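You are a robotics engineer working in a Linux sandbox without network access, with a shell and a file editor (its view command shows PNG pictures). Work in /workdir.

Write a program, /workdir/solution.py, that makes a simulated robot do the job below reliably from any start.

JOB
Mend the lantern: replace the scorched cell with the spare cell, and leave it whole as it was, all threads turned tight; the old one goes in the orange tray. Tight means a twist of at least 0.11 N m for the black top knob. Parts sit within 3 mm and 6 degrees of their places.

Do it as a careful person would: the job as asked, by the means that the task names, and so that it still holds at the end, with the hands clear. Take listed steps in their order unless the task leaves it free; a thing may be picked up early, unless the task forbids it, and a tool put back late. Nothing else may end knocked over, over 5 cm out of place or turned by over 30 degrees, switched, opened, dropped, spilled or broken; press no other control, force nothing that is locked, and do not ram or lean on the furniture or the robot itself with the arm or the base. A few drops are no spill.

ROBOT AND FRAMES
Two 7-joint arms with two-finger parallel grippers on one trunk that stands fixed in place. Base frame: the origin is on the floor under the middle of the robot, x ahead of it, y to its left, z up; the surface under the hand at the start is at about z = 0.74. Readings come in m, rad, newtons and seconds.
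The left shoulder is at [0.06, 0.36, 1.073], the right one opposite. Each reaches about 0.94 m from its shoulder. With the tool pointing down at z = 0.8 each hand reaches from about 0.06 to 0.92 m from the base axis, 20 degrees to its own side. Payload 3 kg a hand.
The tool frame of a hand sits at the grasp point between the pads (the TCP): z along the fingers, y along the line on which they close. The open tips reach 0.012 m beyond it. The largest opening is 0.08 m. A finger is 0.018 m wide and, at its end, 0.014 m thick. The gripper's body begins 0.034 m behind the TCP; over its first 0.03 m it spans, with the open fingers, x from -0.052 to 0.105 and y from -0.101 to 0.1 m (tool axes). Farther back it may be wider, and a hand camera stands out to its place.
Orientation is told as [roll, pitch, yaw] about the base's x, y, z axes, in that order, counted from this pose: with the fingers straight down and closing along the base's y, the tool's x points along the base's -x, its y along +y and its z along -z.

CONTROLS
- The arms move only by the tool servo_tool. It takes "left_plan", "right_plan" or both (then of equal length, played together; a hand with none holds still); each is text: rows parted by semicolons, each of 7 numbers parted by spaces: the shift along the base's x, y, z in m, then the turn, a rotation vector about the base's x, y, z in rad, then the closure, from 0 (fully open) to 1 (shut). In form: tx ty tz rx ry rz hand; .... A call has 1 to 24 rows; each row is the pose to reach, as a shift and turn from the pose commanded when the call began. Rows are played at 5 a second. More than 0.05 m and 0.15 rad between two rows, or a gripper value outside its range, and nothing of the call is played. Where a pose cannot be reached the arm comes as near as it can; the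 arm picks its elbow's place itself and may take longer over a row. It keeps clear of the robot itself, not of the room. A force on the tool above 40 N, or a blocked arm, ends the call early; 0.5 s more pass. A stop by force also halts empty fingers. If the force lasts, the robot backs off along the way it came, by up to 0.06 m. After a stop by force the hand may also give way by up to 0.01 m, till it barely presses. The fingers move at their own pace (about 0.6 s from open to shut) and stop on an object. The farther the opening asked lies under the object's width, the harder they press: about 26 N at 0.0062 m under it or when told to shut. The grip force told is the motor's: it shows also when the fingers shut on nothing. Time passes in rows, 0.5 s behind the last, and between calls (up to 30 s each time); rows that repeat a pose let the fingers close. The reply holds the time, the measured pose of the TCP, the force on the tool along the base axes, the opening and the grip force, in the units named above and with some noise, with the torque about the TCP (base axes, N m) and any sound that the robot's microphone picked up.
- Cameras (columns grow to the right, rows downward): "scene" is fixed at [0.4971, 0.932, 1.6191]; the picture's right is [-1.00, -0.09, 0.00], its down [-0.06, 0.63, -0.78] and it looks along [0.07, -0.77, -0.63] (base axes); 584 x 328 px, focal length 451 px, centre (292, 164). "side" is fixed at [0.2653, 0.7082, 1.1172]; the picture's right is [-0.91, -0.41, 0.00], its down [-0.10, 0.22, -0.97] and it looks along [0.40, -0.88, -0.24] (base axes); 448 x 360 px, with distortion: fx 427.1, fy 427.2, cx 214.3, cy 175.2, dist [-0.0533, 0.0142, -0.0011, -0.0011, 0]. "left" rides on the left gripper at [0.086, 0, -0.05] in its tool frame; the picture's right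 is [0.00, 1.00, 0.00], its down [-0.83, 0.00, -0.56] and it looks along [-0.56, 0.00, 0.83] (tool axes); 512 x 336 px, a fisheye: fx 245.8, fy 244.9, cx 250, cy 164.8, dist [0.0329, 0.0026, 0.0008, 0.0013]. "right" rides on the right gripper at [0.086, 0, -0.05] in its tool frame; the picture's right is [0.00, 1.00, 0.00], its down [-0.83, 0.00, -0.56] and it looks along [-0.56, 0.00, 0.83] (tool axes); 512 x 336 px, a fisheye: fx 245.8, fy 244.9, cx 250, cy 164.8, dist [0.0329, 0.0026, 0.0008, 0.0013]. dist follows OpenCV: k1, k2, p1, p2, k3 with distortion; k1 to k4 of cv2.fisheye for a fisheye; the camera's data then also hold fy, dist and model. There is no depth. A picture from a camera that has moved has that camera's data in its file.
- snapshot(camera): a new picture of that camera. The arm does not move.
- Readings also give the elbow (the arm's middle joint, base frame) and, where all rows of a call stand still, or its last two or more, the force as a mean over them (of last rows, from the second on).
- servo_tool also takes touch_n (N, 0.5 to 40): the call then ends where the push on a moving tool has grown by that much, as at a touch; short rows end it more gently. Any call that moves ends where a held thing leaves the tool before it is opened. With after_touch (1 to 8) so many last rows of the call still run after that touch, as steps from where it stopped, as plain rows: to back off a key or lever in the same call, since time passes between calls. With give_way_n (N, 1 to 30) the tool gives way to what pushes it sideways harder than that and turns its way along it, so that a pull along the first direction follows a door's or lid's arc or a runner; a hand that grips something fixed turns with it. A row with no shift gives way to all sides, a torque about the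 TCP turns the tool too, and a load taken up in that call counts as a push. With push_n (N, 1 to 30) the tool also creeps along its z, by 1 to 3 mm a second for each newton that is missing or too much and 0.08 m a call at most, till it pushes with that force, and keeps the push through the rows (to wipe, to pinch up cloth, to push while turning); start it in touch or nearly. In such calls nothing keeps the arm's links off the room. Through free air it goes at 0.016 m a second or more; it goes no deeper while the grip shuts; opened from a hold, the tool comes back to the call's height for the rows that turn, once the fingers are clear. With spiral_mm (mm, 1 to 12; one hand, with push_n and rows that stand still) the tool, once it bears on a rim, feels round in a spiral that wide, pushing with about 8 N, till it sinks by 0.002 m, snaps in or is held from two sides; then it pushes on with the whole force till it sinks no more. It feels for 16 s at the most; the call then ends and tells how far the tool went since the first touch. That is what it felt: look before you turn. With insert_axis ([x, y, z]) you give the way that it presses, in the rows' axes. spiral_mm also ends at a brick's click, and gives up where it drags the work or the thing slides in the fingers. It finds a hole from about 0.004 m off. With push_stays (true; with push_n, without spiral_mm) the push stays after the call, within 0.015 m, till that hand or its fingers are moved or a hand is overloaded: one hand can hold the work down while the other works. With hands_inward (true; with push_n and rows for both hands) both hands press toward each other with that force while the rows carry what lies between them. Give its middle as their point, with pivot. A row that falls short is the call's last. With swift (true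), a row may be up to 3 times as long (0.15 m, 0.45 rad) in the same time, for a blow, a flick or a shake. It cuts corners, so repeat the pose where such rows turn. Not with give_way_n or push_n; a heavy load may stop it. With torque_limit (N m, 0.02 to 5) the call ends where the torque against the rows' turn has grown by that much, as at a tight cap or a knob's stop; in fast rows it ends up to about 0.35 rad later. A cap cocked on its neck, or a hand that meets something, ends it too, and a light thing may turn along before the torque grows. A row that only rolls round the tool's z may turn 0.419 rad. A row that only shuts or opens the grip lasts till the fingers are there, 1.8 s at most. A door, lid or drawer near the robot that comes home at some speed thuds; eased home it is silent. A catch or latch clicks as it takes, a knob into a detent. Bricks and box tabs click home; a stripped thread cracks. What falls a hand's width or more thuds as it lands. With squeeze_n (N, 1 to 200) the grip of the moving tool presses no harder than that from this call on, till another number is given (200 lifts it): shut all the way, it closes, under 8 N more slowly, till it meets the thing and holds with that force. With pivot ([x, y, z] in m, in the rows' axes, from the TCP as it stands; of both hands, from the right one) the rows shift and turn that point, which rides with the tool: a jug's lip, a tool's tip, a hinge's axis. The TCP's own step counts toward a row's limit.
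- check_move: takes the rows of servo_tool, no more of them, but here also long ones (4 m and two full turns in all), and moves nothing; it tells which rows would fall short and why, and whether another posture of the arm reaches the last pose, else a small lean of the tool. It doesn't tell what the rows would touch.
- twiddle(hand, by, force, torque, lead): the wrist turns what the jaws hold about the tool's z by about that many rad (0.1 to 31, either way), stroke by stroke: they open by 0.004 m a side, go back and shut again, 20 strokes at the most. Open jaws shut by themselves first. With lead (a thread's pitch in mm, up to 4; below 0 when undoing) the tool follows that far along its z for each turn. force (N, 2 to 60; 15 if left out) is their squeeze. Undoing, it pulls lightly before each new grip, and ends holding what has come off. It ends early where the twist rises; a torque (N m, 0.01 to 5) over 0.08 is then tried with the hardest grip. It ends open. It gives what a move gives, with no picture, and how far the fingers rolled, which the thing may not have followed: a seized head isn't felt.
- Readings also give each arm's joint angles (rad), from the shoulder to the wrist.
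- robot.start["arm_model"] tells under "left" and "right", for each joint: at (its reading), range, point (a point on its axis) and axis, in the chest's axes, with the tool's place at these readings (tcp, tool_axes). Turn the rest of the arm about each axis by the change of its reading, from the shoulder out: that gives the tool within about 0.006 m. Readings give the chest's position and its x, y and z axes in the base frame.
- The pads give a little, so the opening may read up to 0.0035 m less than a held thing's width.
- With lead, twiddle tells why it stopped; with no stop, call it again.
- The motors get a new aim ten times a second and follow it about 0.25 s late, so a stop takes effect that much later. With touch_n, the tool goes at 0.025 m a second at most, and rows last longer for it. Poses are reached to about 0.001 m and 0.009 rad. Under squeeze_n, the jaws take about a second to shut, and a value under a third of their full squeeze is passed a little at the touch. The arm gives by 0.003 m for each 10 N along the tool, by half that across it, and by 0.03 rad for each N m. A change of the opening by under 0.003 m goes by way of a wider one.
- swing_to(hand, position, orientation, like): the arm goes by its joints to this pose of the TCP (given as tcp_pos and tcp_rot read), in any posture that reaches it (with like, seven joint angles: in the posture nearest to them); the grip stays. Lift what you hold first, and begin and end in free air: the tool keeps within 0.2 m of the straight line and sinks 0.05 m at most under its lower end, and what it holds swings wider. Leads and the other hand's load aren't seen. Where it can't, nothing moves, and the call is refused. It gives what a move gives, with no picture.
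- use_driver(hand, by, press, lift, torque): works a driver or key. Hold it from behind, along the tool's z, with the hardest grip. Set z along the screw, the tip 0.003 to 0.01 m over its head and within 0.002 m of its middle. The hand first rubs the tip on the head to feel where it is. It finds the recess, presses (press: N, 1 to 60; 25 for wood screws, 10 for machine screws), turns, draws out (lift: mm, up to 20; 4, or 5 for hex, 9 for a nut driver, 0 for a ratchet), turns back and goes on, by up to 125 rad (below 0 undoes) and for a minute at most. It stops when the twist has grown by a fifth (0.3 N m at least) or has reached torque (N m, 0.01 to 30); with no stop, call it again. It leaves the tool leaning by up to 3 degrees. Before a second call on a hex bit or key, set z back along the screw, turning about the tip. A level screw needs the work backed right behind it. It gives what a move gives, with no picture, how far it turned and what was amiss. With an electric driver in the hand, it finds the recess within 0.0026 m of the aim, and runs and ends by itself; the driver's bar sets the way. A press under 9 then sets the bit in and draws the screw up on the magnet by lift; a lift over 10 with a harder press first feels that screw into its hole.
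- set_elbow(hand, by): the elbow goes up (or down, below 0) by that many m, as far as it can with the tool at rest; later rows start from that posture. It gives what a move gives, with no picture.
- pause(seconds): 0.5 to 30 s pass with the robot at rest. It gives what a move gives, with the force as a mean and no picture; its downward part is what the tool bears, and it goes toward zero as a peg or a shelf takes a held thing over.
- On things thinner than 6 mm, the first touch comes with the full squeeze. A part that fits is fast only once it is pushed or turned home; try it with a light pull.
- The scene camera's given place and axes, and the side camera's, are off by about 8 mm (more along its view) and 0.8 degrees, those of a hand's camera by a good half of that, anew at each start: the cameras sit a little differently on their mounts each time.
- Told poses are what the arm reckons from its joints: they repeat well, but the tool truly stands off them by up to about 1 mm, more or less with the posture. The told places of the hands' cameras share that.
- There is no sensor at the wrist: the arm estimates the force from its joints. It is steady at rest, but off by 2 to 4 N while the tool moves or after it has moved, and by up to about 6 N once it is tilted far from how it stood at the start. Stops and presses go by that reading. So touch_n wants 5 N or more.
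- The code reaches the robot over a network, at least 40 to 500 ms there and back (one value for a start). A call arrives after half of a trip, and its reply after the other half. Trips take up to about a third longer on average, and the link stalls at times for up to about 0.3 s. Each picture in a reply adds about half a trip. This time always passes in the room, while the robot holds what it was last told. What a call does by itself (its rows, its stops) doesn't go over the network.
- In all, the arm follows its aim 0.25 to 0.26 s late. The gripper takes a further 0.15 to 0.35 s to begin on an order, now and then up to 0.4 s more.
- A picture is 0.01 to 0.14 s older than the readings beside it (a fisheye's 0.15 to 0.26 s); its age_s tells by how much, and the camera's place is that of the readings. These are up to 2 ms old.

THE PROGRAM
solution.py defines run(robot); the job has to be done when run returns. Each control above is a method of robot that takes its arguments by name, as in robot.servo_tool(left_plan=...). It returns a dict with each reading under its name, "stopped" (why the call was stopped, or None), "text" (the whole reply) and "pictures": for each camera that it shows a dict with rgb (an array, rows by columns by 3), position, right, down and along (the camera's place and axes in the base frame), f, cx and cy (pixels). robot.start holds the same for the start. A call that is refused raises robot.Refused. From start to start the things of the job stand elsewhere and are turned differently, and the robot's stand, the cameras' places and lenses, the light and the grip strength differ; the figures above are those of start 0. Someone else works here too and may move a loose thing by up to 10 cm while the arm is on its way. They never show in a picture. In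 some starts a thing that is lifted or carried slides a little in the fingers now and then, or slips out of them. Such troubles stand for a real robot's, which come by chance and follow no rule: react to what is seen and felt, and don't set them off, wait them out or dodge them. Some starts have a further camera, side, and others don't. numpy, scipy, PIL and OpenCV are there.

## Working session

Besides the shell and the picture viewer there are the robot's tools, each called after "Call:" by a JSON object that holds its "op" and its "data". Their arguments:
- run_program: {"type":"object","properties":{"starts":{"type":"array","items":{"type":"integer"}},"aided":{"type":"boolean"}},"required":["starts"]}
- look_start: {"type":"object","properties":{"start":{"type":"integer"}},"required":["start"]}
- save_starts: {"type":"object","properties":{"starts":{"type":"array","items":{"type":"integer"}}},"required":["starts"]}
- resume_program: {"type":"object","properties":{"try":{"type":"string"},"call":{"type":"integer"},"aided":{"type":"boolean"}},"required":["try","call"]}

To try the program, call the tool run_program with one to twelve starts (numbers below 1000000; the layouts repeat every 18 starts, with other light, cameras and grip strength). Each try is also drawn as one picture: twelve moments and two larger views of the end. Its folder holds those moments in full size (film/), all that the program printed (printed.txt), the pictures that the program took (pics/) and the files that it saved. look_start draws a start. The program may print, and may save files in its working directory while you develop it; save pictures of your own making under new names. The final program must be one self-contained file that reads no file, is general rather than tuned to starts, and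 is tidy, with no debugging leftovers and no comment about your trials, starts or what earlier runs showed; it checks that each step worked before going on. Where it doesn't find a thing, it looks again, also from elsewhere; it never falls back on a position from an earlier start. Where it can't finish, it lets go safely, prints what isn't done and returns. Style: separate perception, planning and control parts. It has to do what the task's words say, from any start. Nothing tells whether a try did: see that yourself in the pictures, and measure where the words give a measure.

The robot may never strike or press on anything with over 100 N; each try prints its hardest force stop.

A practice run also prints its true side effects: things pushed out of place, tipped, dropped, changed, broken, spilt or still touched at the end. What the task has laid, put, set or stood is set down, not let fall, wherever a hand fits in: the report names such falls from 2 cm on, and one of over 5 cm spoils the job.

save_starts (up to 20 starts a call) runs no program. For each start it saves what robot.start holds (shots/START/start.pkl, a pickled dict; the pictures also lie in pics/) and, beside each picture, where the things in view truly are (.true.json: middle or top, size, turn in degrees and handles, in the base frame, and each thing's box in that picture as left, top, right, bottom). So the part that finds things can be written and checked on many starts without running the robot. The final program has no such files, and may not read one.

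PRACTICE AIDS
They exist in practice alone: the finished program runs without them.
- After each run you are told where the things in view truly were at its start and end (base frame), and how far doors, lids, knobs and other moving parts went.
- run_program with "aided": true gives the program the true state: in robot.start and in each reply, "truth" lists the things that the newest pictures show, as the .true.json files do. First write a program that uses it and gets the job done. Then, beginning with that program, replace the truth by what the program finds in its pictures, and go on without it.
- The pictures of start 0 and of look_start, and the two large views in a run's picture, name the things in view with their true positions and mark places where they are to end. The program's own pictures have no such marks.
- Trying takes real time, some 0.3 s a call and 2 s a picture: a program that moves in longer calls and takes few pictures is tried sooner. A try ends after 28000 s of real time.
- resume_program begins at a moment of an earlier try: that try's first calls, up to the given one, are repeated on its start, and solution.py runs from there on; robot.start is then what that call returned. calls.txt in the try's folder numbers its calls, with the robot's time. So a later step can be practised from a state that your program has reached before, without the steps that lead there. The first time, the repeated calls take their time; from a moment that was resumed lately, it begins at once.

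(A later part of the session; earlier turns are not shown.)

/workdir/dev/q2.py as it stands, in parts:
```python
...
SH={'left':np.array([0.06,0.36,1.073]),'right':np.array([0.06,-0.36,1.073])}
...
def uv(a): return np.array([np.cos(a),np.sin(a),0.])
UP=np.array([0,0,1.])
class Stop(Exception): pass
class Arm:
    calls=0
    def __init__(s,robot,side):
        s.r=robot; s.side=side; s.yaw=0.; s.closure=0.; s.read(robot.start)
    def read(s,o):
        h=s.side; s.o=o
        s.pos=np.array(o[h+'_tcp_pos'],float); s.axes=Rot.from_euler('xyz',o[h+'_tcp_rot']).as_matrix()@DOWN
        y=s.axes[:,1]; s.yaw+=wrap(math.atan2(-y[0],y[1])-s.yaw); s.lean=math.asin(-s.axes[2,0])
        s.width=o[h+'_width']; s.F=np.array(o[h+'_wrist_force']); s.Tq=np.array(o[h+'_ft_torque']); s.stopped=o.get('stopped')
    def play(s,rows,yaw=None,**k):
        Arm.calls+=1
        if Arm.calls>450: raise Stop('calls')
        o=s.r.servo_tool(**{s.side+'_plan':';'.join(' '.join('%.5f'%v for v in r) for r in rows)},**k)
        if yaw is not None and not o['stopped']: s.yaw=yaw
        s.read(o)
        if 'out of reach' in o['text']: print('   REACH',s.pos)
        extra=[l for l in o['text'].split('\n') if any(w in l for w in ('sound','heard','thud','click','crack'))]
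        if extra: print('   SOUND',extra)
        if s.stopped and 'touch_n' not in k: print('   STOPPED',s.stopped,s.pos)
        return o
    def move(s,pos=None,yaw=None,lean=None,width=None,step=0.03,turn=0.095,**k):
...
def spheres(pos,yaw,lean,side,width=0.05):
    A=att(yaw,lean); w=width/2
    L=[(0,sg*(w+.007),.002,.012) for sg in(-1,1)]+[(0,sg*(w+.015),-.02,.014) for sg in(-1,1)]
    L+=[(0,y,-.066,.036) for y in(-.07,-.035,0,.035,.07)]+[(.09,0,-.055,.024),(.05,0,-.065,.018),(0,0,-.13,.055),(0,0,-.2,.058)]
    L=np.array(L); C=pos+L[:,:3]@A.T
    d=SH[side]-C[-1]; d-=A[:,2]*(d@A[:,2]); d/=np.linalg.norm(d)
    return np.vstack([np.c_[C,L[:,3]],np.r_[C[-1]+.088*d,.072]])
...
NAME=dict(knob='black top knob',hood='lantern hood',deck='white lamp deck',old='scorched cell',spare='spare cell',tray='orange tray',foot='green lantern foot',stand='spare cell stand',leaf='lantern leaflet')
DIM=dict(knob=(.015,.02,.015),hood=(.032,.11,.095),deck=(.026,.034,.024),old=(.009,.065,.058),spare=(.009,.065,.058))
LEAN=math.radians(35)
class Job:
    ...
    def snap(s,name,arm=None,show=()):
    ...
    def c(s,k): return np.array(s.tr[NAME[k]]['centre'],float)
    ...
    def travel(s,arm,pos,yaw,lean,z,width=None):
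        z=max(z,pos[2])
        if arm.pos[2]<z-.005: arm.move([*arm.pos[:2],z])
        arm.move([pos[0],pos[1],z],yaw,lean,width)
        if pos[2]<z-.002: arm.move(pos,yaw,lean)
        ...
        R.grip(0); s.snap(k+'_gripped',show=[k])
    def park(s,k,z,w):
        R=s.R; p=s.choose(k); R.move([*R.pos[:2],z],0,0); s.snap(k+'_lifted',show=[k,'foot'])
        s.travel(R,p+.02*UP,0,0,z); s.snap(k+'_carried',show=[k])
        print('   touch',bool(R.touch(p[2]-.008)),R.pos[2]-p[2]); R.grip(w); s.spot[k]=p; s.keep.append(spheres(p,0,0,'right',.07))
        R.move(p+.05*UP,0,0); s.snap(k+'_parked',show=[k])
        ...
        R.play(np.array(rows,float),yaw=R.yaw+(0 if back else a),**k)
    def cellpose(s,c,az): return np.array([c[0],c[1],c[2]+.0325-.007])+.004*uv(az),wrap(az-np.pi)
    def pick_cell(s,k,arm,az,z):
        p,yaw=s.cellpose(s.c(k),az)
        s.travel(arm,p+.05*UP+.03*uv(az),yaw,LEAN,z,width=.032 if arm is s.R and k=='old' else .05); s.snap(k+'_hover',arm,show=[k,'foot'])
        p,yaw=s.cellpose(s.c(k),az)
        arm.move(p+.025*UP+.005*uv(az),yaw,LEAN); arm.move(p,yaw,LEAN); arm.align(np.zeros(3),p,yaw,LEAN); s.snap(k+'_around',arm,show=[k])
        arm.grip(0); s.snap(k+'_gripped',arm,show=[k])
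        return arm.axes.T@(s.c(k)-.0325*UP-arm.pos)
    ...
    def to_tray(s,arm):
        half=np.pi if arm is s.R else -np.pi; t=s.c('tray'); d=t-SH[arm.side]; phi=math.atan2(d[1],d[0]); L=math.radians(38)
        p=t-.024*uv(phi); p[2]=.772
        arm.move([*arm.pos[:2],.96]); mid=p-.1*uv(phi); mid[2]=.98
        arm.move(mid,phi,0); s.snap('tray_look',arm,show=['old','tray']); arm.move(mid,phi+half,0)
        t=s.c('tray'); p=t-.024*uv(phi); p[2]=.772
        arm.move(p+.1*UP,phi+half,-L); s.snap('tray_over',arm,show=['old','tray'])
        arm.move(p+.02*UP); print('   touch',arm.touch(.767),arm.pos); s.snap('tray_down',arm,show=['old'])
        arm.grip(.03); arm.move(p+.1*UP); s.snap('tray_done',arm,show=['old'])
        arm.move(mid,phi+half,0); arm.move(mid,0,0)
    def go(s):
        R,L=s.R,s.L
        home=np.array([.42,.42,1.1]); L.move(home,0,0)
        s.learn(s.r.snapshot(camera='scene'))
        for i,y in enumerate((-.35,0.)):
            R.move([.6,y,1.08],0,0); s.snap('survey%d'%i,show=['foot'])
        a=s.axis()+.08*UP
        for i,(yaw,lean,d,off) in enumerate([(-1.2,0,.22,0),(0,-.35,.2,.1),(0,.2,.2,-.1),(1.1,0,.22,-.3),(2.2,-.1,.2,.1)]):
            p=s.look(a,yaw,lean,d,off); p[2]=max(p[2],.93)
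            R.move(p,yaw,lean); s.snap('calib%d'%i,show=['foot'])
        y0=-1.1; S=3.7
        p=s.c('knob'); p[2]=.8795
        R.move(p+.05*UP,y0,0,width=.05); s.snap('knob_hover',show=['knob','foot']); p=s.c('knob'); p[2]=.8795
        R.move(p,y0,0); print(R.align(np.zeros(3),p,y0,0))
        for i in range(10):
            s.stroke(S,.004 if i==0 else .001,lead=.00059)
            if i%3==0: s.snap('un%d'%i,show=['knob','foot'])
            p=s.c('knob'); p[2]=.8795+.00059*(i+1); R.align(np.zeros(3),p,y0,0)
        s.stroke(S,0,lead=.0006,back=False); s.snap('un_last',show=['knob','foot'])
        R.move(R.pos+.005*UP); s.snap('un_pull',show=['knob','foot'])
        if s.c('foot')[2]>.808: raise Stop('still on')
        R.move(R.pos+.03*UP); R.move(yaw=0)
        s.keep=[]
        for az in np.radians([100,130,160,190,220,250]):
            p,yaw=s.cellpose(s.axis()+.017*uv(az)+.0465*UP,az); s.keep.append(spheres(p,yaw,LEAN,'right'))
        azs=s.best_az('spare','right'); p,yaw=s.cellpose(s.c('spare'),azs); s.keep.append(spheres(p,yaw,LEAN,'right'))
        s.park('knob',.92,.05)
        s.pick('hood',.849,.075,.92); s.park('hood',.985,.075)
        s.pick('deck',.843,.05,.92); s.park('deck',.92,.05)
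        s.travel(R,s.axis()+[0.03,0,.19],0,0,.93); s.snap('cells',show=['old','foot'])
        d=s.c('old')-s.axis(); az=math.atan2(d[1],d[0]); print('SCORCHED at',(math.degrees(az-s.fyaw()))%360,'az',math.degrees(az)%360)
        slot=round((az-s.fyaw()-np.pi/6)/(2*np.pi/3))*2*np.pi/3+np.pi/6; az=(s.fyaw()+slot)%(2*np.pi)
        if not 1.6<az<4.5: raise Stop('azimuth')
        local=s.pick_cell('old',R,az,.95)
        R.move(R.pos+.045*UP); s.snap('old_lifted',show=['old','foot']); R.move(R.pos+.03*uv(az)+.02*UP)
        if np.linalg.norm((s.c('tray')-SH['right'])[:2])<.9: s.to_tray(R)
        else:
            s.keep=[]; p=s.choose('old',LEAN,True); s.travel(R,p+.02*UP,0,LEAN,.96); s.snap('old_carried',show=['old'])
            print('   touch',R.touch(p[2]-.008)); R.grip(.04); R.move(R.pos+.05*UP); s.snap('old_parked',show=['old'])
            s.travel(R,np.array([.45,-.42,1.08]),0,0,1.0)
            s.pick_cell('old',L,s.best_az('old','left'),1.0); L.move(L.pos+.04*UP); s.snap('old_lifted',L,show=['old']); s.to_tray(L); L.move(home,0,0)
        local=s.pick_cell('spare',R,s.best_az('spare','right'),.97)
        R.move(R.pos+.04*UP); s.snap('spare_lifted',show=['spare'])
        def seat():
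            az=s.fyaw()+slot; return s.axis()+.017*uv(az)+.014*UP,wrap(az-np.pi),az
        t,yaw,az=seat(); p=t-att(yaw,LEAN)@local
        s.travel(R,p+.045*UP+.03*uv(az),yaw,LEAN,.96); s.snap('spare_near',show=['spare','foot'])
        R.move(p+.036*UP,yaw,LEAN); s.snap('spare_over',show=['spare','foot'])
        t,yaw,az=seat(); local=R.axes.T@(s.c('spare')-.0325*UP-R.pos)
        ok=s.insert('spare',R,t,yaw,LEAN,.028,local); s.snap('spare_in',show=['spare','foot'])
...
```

View /workdir/v/a.png

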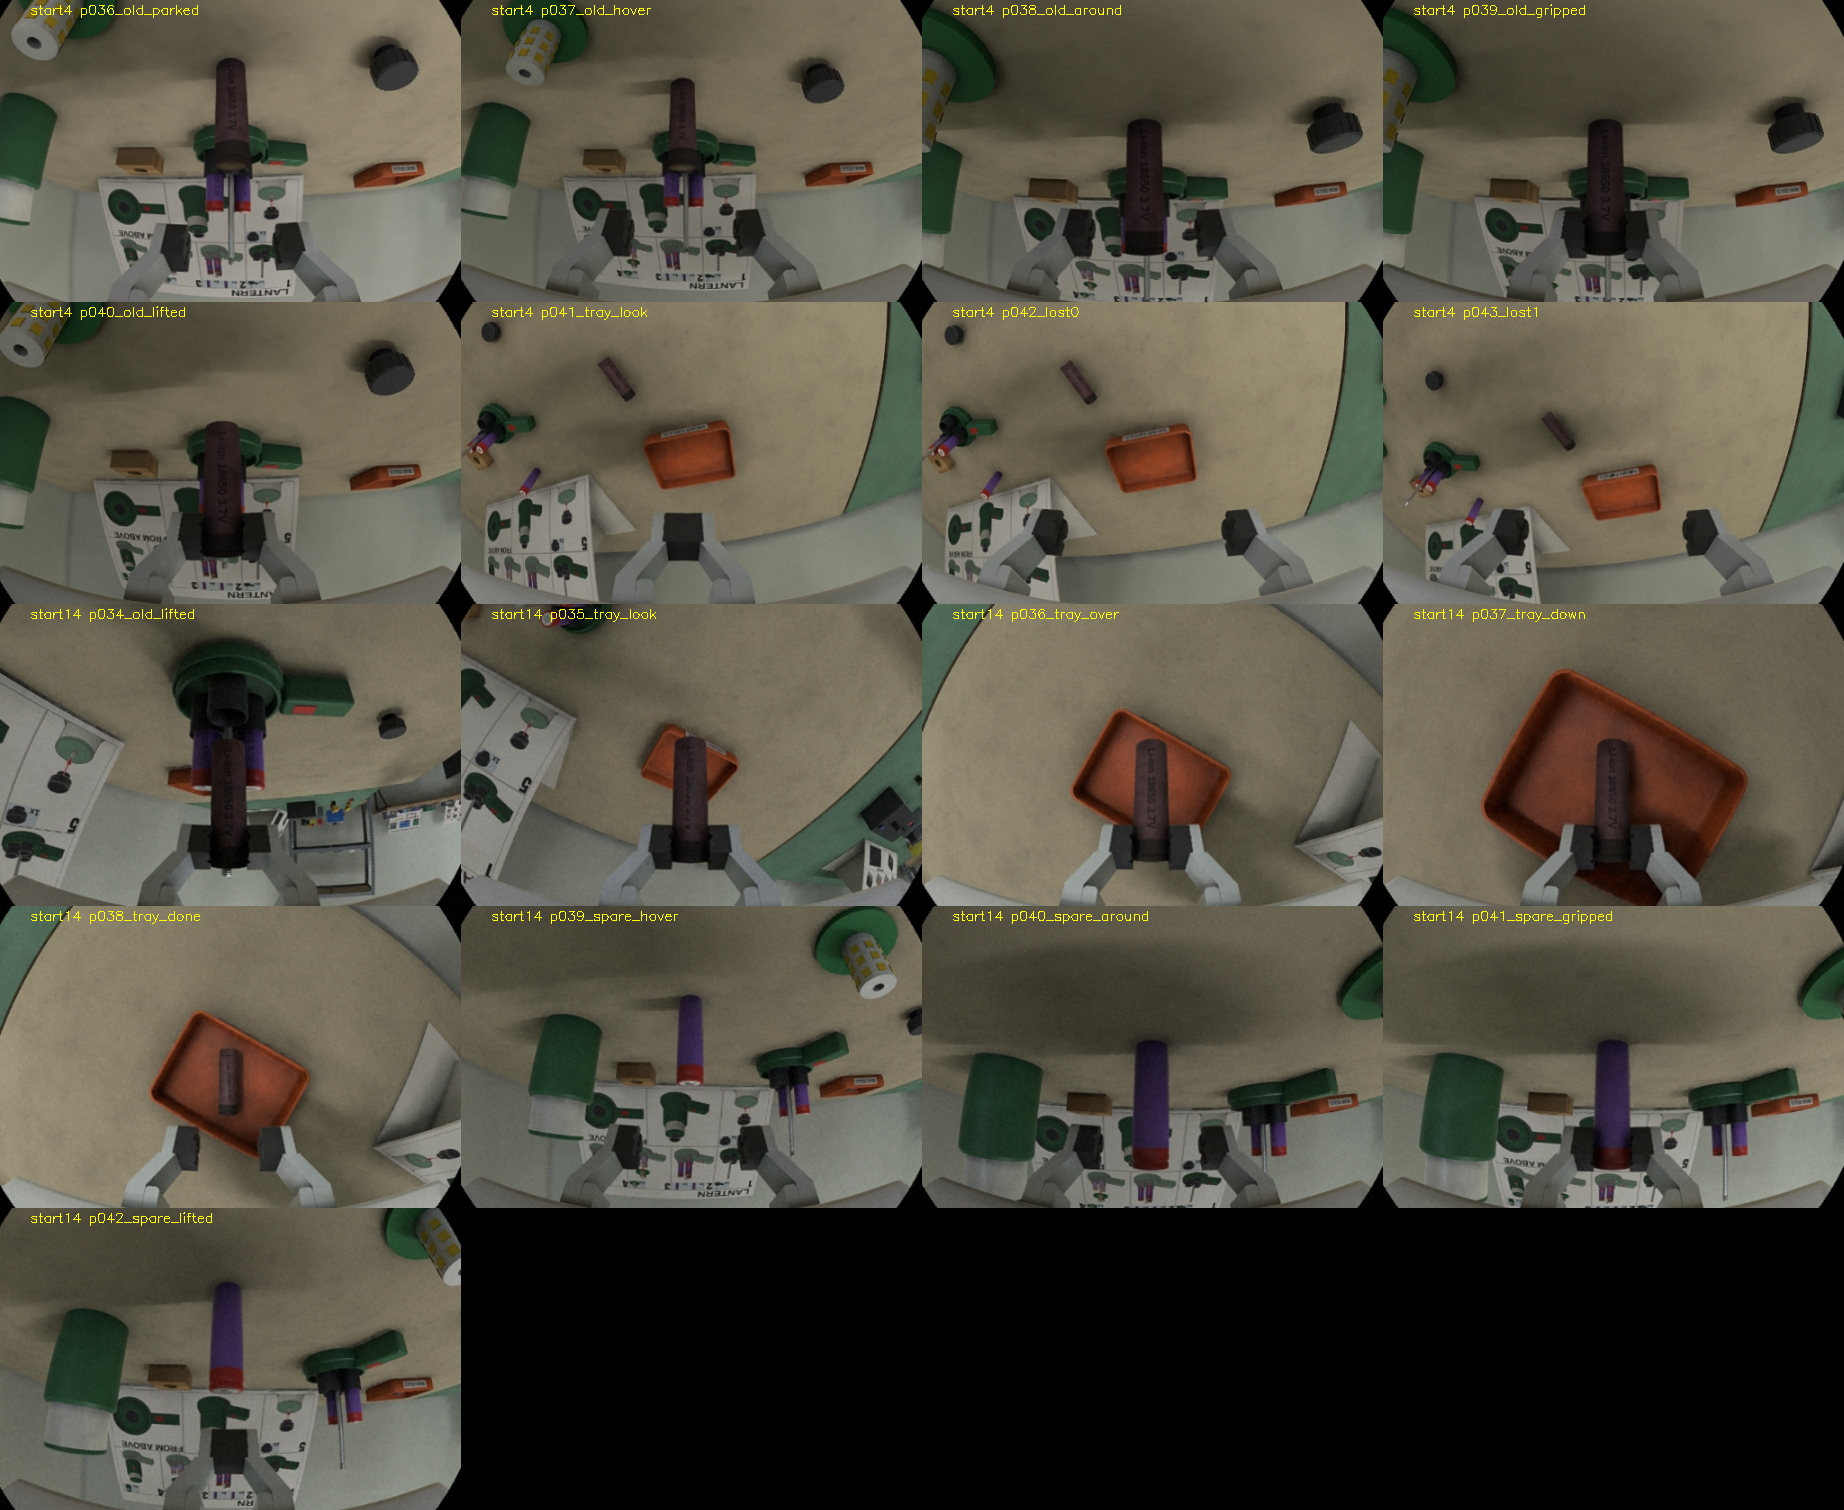

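```bash
cd /workdir/dev && python - <<'E'
s=open('q2.py').read()
s=s.replace("class Stop(Exception): pass","class Stop(Exception): pass\nLOG=open('log.txt','w')\ndef print(*a): LOG.write(' '.join(map(str,a))+'\\n'); LOG.flush()")
s=s.replace("        if yaw is not None and not o['stopped']: s.yaw=yaw\n","        zs=[0]+[r[5] for r in rows]; s.yaw+=(min(zs)+max(zs))/2\n")
s=s.replace("c[2]+.0325-.007])+.004*uv(az)","c[2]+.0325-.014])+.003*uv(az)").replace("old=(.009,.065,.058),spare=(.009,.065,.058)","old=(.009,.065,.051),spare=(.009,.065,.051)")
s=s.replace("t-.024*uv(phi)","t-.018*uv(phi)").replace("L=math.radians(38)","L=math.radians(35)")
s=s.replace("        s.park('knob',.92,.05)","""        t=s.c('tray'); d=t-SH['right']; phi=math.atan2(d[1],d[0]); s.keep.append(spheres(t-.018*uv(phi),phi+np.pi,-.65,'right'))
        for rows in ('0 0 0.02 0 0 0 1; 0.5 0 0 0 0 0 1; 0 0 0.02 0 0 0 1','0 0 0.02 0 0 -1.5 1; 0 0 0.02 0 0 -3 1','0 0 0.02 0 0 1 1'):
            o=s.r.check_move(right_plan=rows); print('CHECK',{k:v for k,v in o.items() if k!='truth'})
        s.park('knob',.92,.05)""")
s=s.replace("""        if s.c('foot')[2]>.808""","""        if s.c('foot')[2]>.808""")
s=s.replace("def park(s,k,z,w):","def park(s,k,z,w):")
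s=s.replace("""    def go(s):
        R,L=s.R,s.L""","""    def overview(s,name):
        s.travel(s.R,np.array([.56,-.18,1.08]),0,-.2,1.0); s.snap(name,show=['foot'])
    def go(s):
        R,L=s.R,s.L""")
s=s.replace("R.move([.6,y,1.08],0,0); s.snap('survey","R.move([.56,y,1.1],0,-.25); s.snap('survey")
s=s.replace("        local=s.pick_cell('spare'","        s.overview('overview')\n        local=s.pick_cell('spare'")
open('q3.py','w').write(s)
E
cp q3.py ../solution.py
```

```text
(no output)
```

Call:
{"op": "run_program", "data": {"starts": [4,5,6,14,15,16,17,18,19,20,21,25], "aided": true}}

```text
start 4: the program ran to its end; ended at 360 s after 226 calls; force stops 1, the hardest at 40 N; side effects: none; picture: runs/016_start4/film.png
truly, at the start (base frame, m): green lantern foot middle [0.693, -0.132, 0.806], turned -113.0 degrees; spare cell middle [0.805, -0.141, 0.772], turned 96.0 degrees; lantern hood middle [0.683, -0.156, 0.809], turned -113.0 degrees; black top knob middle [0.683, -0.156, 0.874], turned -113.0 degrees; scrap top [0.83, 0.174, 0.744], turned -90.0 degrees; orange tray middle [0.83, 0.174, 0.754], turned -90.0 degrees; spare cell stand middle [0.73, -0.276, 0.752], turned -90.0 degrees
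truly, at the end (base frame, m): green lantern foot middle [0.689, -0.134, 0.806], turned -108.0 degrees; purple cell middle [0.685, -0.175, 0.786], turned -108.0 degrees; purple cell middle [0.694, -0.146, 0.786], turned -106.0 degrees; spare cell middle [0.665, -0.154, 0.786], turned 148.0 degrees; white lamp deck middle [0.681, -0.158, 0.836], turned -112.0 degrees; lantern hood middle [0.599, -0.362, 0.795], turned -106.0 degrees; black top knob middle [0.54, -0.06, 0.75], turned -92.0 degrees; scorched cell middle [0.832, 0.174, 0.753], turned 77.0 degrees; scrap top [0.83, 0.174, 0.744], turned -90.0 degrees; spare cell stand middle [0.73, -0.276, 0.752], turned -90.0 degrees

start 5: the program ran to its end; ended at 514 s after 321 calls; force stops 0; side effects: none; picture: runs/016_start5/film.png
truly, at the start (base frame, m): green lantern foot middle [0.724, -0.094, 0.806], turned -141.0 degrees; spare cell middle [0.748, -0.474, 0.772], turned 117.0 degrees; lantern hood middle [0.704, -0.11, 0.809], turned -141.0 degrees; black top knob middle [0.704, -0.11, 0.874], turned -141.0 degrees; scrap top [0.83, 0.074, 0.744], turned -90.0 degrees; orange tray middle [0.83, 0.074, 0.754], turned -90.0 degrees; spare cell stand middle [0.73, -0.376, 0.752], turned -90.0 degrees; lantern leaflet middle [0.938, -0.276, 0.873], turned -95.0 degrees
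truly, at the end (base frame, m): green lantern foot middle [0.727, -0.092, 0.806], turned -144.0 degrees; spare cell middle [0.696, -0.094, 0.786], turned 73.0 degrees; lantern hood middle [0.706, -0.107, 0.809], turned -144.0 degrees; black top knob middle [0.706, -0.108, 0.874], turned -26.0 degrees; scorched cell middle [0.832, 0.076, 0.753], turned 120.0 degrees; scrap top [0.83, 0.074, 0.744], turned -90.0 degrees; spare cell stand middle [0.73, -0.376, 0.752], turned -90.0 degrees; copper link middle [0.505, 0.65, 0.745], turned -90.0 degrees; black terminal lug middle [0.58, 0.654, 0.76], turned -90.0 degrees

start 6: the program ran to its end; ended at 256 s after 157 calls; force stops 0; side effects: none; picture: runs/016_start6/film.png
truly, at the start (base frame, m): green lantern foot middle [0.699, -0.035, 0.806], turned -169.0 degrees; spare cell middle [0.659, -0.384, 0.772], turned 90.0 degrees; lantern hood middle [0.673, -0.04, 0.809], turned -169.0 degrees; black top knob middle [0.673, -0.04, 0.874], turned -169.0 degrees; scrap top [0.83, 0.124, 0.744], turned -90.0 degrees; spare cell stand middle [0.73, -0.326, 0.752], turned -90.0 degrees
truly, at the end (base frame, m): green lantern foot middle [0.698, -0.034, 0.806], turned -161.0 degrees; purple cell middle [0.663, -0.055, 0.786], turned -161.0 degrees; purple cell middle [0.691, -0.045, 0.786], turned -161.0 degrees; spare cell middle [0.659, -0.384, 0.772], turned 90.0 degrees; white lamp deck middle [0.639, -0.24, 0.757], turned -160.0 degrees; lantern hood middle [0.5, 0.079, 0.795], turned -161.0 degrees; black top knob middle [0.56, -0.18, 0.75], turned -129.0 degrees; scorched cell middle [0.596, 0.04, 0.749], turned -13.0 degrees; scrap top [0.83, 0.124, 0.744], turned -90.0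 degrees; orange tray middle [0.83, 0.124, 0.754], turned -90.0 degrees; spare cell stand middle [0.73, -0.326, 0.752], turned -90.0 degrees

start 14: the program ran to its end; ended at 299 s after 191 calls; force stops 0; side effects: none; picture: runs/016_start14/film.png
truly, at the start (base frame, m): green lantern foot middle [0.658, -0.155, 0.806], turned -27.0 degrees; spare cell middle [0.554, -0.297, 0.772], turned -169.0 degrees; lantern hood middle [0.681, -0.166, 0.809], turned -27.0 degrees; black top knob middle [0.681, -0.166, 0.874], turned -27.0 degrees; scrap top [0.83, 0.074, 0.744], turned -90.0 degrees; orange tray middle [0.83, 0.074, 0.754], turned -90.0 degrees; spare cell stand middle [0.73, -0.376, 0.752], turned -90.0 degrees
truly, at the end (base frame, m): green lantern foot middle [0.658, -0.154, 0.806], turned -28.0 degrees; purple cell middle [0.698, -0.166, 0.786], turned -27.0 degrees; purple cell middle [0.672, -0.152, 0.786], turned -28.0 degrees; spare cell middle [0.673, -0.181, 0.786], turned -107.0 degrees; white lamp deck middle [0.48, -0.2, 0.757], turned -22.0 degrees; lantern hood middle [0.621, -0.441, 0.795], turned -27.0 degrees; black top knob middle [0.54, -0.06, 0.75], turned 1.0 degrees; scrap top [0.83, 0.074, 0.744], turned -90.0 degrees; spare cell stand middle [0.73, -0.376, 0.752], turned -90.0 degrees; copper link middle [0.505, 0.65, 0.745], turned -90.0 degrees; black terminal lug middle [0.58, 0.654, 0.76], turned -90.0 degrees

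start 15: the program ran to its end; ended at 467 s after 304 calls; force stops 0; side effects: none; picture: runs/016_start15/film.png
truly, at the start (base frame, m): green lantern foot middle [0.618, -0.232, 0.806], turned -86.0 degrees; spare cell middle [0.651, -0.385, 0.772], turned 28.0 degrees; lantern hood middle [0.62, -0.258, 0.809], turned -86.0 degrees; black top knob middle [0.62, -0.258, 0.874], turned -86.0 degrees; scrap top [0.813, -0.246, 0.744], turned -83.0 degrees; spare cell stand middle [0.73, -0.426, 0.752], turned -90.0 degrees
truly, at the end (base frame, m): green lantern foot middle [0.621, -0.233, 0.806], turned -90.0 degrees; spare cell middle [0.604, -0.26, 0.786], turned -12.0 degrees; lantern hood middle [0.622, -0.26, 0.809], turned -89.0 degrees; black top knob middle [0.621, -0.259, 0.874], turned 42.0 degrees; scorched cell middle [0.814, -0.247, 0.753], turned 98.0 degrees; scrap top [0.813, -0.246, 0.744], turned -83.0 degrees; spare cell stand middle [0.73, -0.426, 0.752], turned -90.0 degrees; copper link middle [0.505, 0.6, 0.745], turned -90.0 degrees; black terminal lug middle [0.58, 0.604, 0.76], turned -90.0 degrees

start 16: the program ran to its end; ended at 454 s after 314 calls; force stops 0; side effects: none; picture: runs/016_start16/film.png
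truly, at the start (base frame, m): green lantern foot middle [0.66, -0.302, 0.806], turned -61.0 degrees; spare cell middle [0.696, -0.148, 0.772], turned 129.0 degrees; lantern hood middle [0.672, -0.324, 0.809], turned -61.0 degrees; black top knob middle [0.672, -0.324, 0.874], turned -61.0 degrees; scrap top [0.83, -0.026, 0.744], turned -90.0 degrees; orange tray middle [0.83, -0.026, 0.754], turned -90.0 degrees; spare cell stand middle [0.73, -0.476, 0.752], turned -90.0 degrees
truly, at the end (base frame, m): green lantern foot middle [0.659, -0.301, 0.806], turned -68.0 degrees; spare cell middle [0.653, -0.332, 0.786], turned 151.0 degrees; lantern hood middle [0.669, -0.325, 0.809], turned -67.0 degrees; black top knob middle [0.668, -0.326, 0.874], turned 63.0 degrees; scorched cell middle [0.83, -0.026, 0.753], turned 114.0 degrees; scrap top [0.83, -0.026, 0.744], turned -90.0 degrees; copper link middle [0.505, 0.55, 0.745], turned -90.0 degrees; black terminal lug middle [0.58, 0.554, 0.76], turned -90.0 degrees; spare cell stand middle [0.73, -0.476, 0.752], turned -90.0 degrees

start 17: the program ran to its end; ended at 497 s after 326 calls; force stops 0; side effects: none; picture: runs/016_start17/film.png
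truly, at the start (base frame, m): green lantern foot middle [0.706, -0.174, 0.806], turned -69.0 degrees; spare cell middle [0.779, -0.284, 0.772], turned 62.0 degrees; lantern hood middle [0.715, -0.199, 0.809], turned -69.0 degrees; black top knob middle [0.715, -0.199, 0.874], turned -69.0 degrees; scrap top [0.83, 0.074, 0.744], turned -90.0 degrees; spare cell stand middle [0.73, -0.376, 0.752], turned -90.0 degrees
truly, at the end (base frame, m): green lantern foot middle [0.712, -0.177, 0.806], turned -83.0 degrees; lantern hood middle [0.715, -0.204, 0.809], turned -82.0 degrees; black top knob middle [0.715, -0.203, 0.874], turned 64.0 degrees; scorched cell middle [0.832, 0.074, 0.753], turned 119.0 degrees; scrap top [0.83, 0.074, 0.744], turned -90.0 degrees; spare cell stand middle [0.73, -0.376, 0.752], turned -90.0 degrees; copper link middle [0.505, 0.65, 0.745], turned -90.0 degrees; black terminal lug middle [0.58, 0.654, 0.76], turned -90.0 degrees

start 18: the program ran to its end; ended at 253 s after 158 calls; force stops 0; side effects: none; picture: runs/016_start18/film.png
truly, at the start (base frame, m): green lantern foot middle [0.567, -0.096, 0.806], turned -142.0 degrees; spare cell middle [0.67, 0.0, 0.772], turned -13.0 degrees; lantern hood middle [0.546, -0.113, 0.809], turned -142.0 degrees; black top knob middle [0.546, -0.113, 0.874], turned -142.0 degrees; scrap top [0.83, 0.174, 0.744], turned -90.0 degrees; orange tray middle [0.83, 0.174, 0.754], turned -90.0 degrees; spare cell stand middle [0.73, -0.276, 0.752], turned -90.0 degrees
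truly, at the end (base frame, m): green lantern foot middle [0.564, -0.096, 0.806], turned -139.0 degrees; purple cell middle [0.538, -0.129, 0.786], turned -139.0 degrees; purple cell middle [0.561, -0.11, 0.786], turned -139.0 degrees; spare cell middle [0.67, 0.0, 0.772], turned -13.0 degrees; white lamp deck middle [0.52, -0.359, 0.757], turned -139.0 degrees; lantern hood middle [0.501, 0.1, 0.795], turned -139.0 degrees; black top knob middle [0.599, -0.279, 0.75], turned -118.0 degrees; scorched cell middle [0.741, 0.195, 0.749], turned -85.0 degrees; scrap top [0.83, 0.174, 0.744], turned -90.0 degrees; orange tray middle [0.83, 0.174, 0.754], turned -90.0 degrees

start 19: the program ran to its end; ended at 481 s after 301 calls; force stops 0; side effects: none; picture: runs/016_start19/film.png
truly, at the start (base frame, m): green lantern foot middle [0.796, -0.133, 0.806], turned -75.0 degrees; spare cell middle [0.577, -0.268, 0.772], turned 146.0 degrees; lantern hood middle [0.803, -0.159, 0.809], turned -75.0 degrees; black top knob middle [0.803, -0.159, 0.874], turned -75.0 degrees; scrap top [0.822, 0.036, 0.744], turned -12.0 degrees; spare cell stand middle [0.78, -0.276, 0.752], turned -90.0 degrees
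truly, at the end (base frame, m): green lantern foot middle [0.811, -0.136, 0.806], turned -86.0 degrees; spare cell middle [0.795, -0.162, 0.786], turned 150.0 degrees; lantern hood middle [0.812, -0.162, 0.809], turned -86.0 degrees; black top knob middle [0.813, -0.162, 0.874], turned 44.0 degrees; scorched cell middle [0.824, 0.037, 0.753], turned 118.0 degrees; scrap top [0.822, 0.036, 0.744], turned -12.0 degrees; spare cell stand middle [0.78, -0.276, 0.752], turned -90.0 degrees

start 20: the program ran to its end; ended at 500 s after 329 calls; force stops 0; side effects: none; picture: runs/016_start20/film.png
truly, at the start (base frame, m): green lantern foot middle [0.72, -0.119, 0.806], turned -125.0 degrees; spare cell middle [0.794, -0.264, 0.772], turned -63.0 degrees; lantern hood middle [0.706, -0.14, 0.809], turned -125.0 degrees; black top knob middle [0.706, -0.14, 0.874], turned -125.0 degrees; scrap top [0.83, 0.174, 0.744], turned -90.0 degrees; spare cell stand middle [0.798, -0.304, 0.752], turned -108.0 degrees; orange tray middle [0.83, 0.174, 0.754], turned -90.0 degrees
truly, at the end (base frame, m): green lantern foot middle [0.732, -0.13, 0.806], turned -150.0 degrees; purple cell middle [0.726, -0.143, 0.786], turned -149.0 degrees; spare cell middle [0.7, -0.128, 0.786], turned -163.0 degrees; white lamp deck middle [0.709, -0.143, 0.836], turned -148.0 degrees; lantern hood middle [0.71, -0.142, 0.809], turned -149.0 degrees; black top knob middle [0.709, -0.143, 0.874], turned -20.0 degrees; scorched cell middle [0.832, 0.174, 0.753], turned 76.0 degrees; scrap top [0.83, 0.174, 0.744], turned -90.0 degrees; spare cell stand middle [0.798, -0.304, 0.752], turned -108.0 degrees

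start 21: the program ran to its end; ended at 543 s after 319 calls; force stops 0; side effects: none; picture: runs/016_start21/film.png
truly, at the start (base frame, m): green lantern foot middle [0.726, -0.144, 0.806], turned -146.0 degrees; spare cell middle [0.833, -0.19, 0.772], turned -65.0 degrees; lantern hood middle [0.704, -0.159, 0.809], turned -146.0 degrees; black top knob middle [0.704, -0.159, 0.874], turned -146.0 degrees; scrap top [0.88, 0.024, 0.744], turned -90.0 degrees
truly, at the end (base frame, m): green lantern foot middle [0.724, -0.166, 0.806], turned -177.0 degrees; purple cell middle [0.684, -0.177, 0.786], turned -177.0 degrees; purple cell middle [0.713, -0.175, 0.786], turned -177.0 degrees; spare cell middle [0.697, -0.151, 0.786], turned 127.0 degrees; lantern hood middle [0.699, -0.167, 0.809], turned -177.0 degrees; black top knob middle [0.698, -0.168, 0.874], turned -54.0 degrees; scorched cell middle [0.881, 0.024, 0.753], turned 67.0 degrees; scrap top [0.88, 0.024, 0.744], turned -90.0 degrees; spare cell stand middle [0.78, -0.426, 0.752], turned -90.0 degrees; black terminal lug middle [0.63, 0.604, 0.76], turned -90.0 degrees

start 25: the program ran to its end; ended at 476 s after 309 calls; force stops 0; side effects: none; picture: runs/016_start25/film.png
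truly, at the start (base frame, m): green lantern foot middle [0.761, -0.098, 0.806], turned -104.0 degrees; spare cell middle [0.757, -0.262, 0.772], turned 178.0 degrees; lantern hood middle [0.755, -0.123, 0.809], turned -104.0 degrees; black top knob middle [0.755, -0.123, 0.874], turned -104.0 degrees; scrap top [0.83, 0.074, 0.744], turned -90.0 degrees; spare cell stand middle [0.73, -0.376, 0.752], turned -90.0 degrees
truly, at the end (base frame, m): green lantern foot middle [0.775, -0.121, 0.806], turned -126.0 degrees; spare cell middle [0.746, -0.132, 0.786], turned 112.0 degrees; lantern hood middle [0.759, -0.142, 0.809], turned -126.0 degrees; black top knob middle [0.76, -0.142, 0.874], turned 8.0 degrees; scorched cell middle [0.832, 0.075, 0.753], turned 119.0 degrees; scrap top [0.83, 0.074, 0.744], turned -90.0 degrees; spare cell stand middle [0.73, -0.376, 0.752], turned -90.0 degrees; copper link middle [0.505, 0.65, 0.745], turned -90.0 degrees; black terminal lug middle [0.58, 0.654, 0.76], turned -90.0 degrees
```

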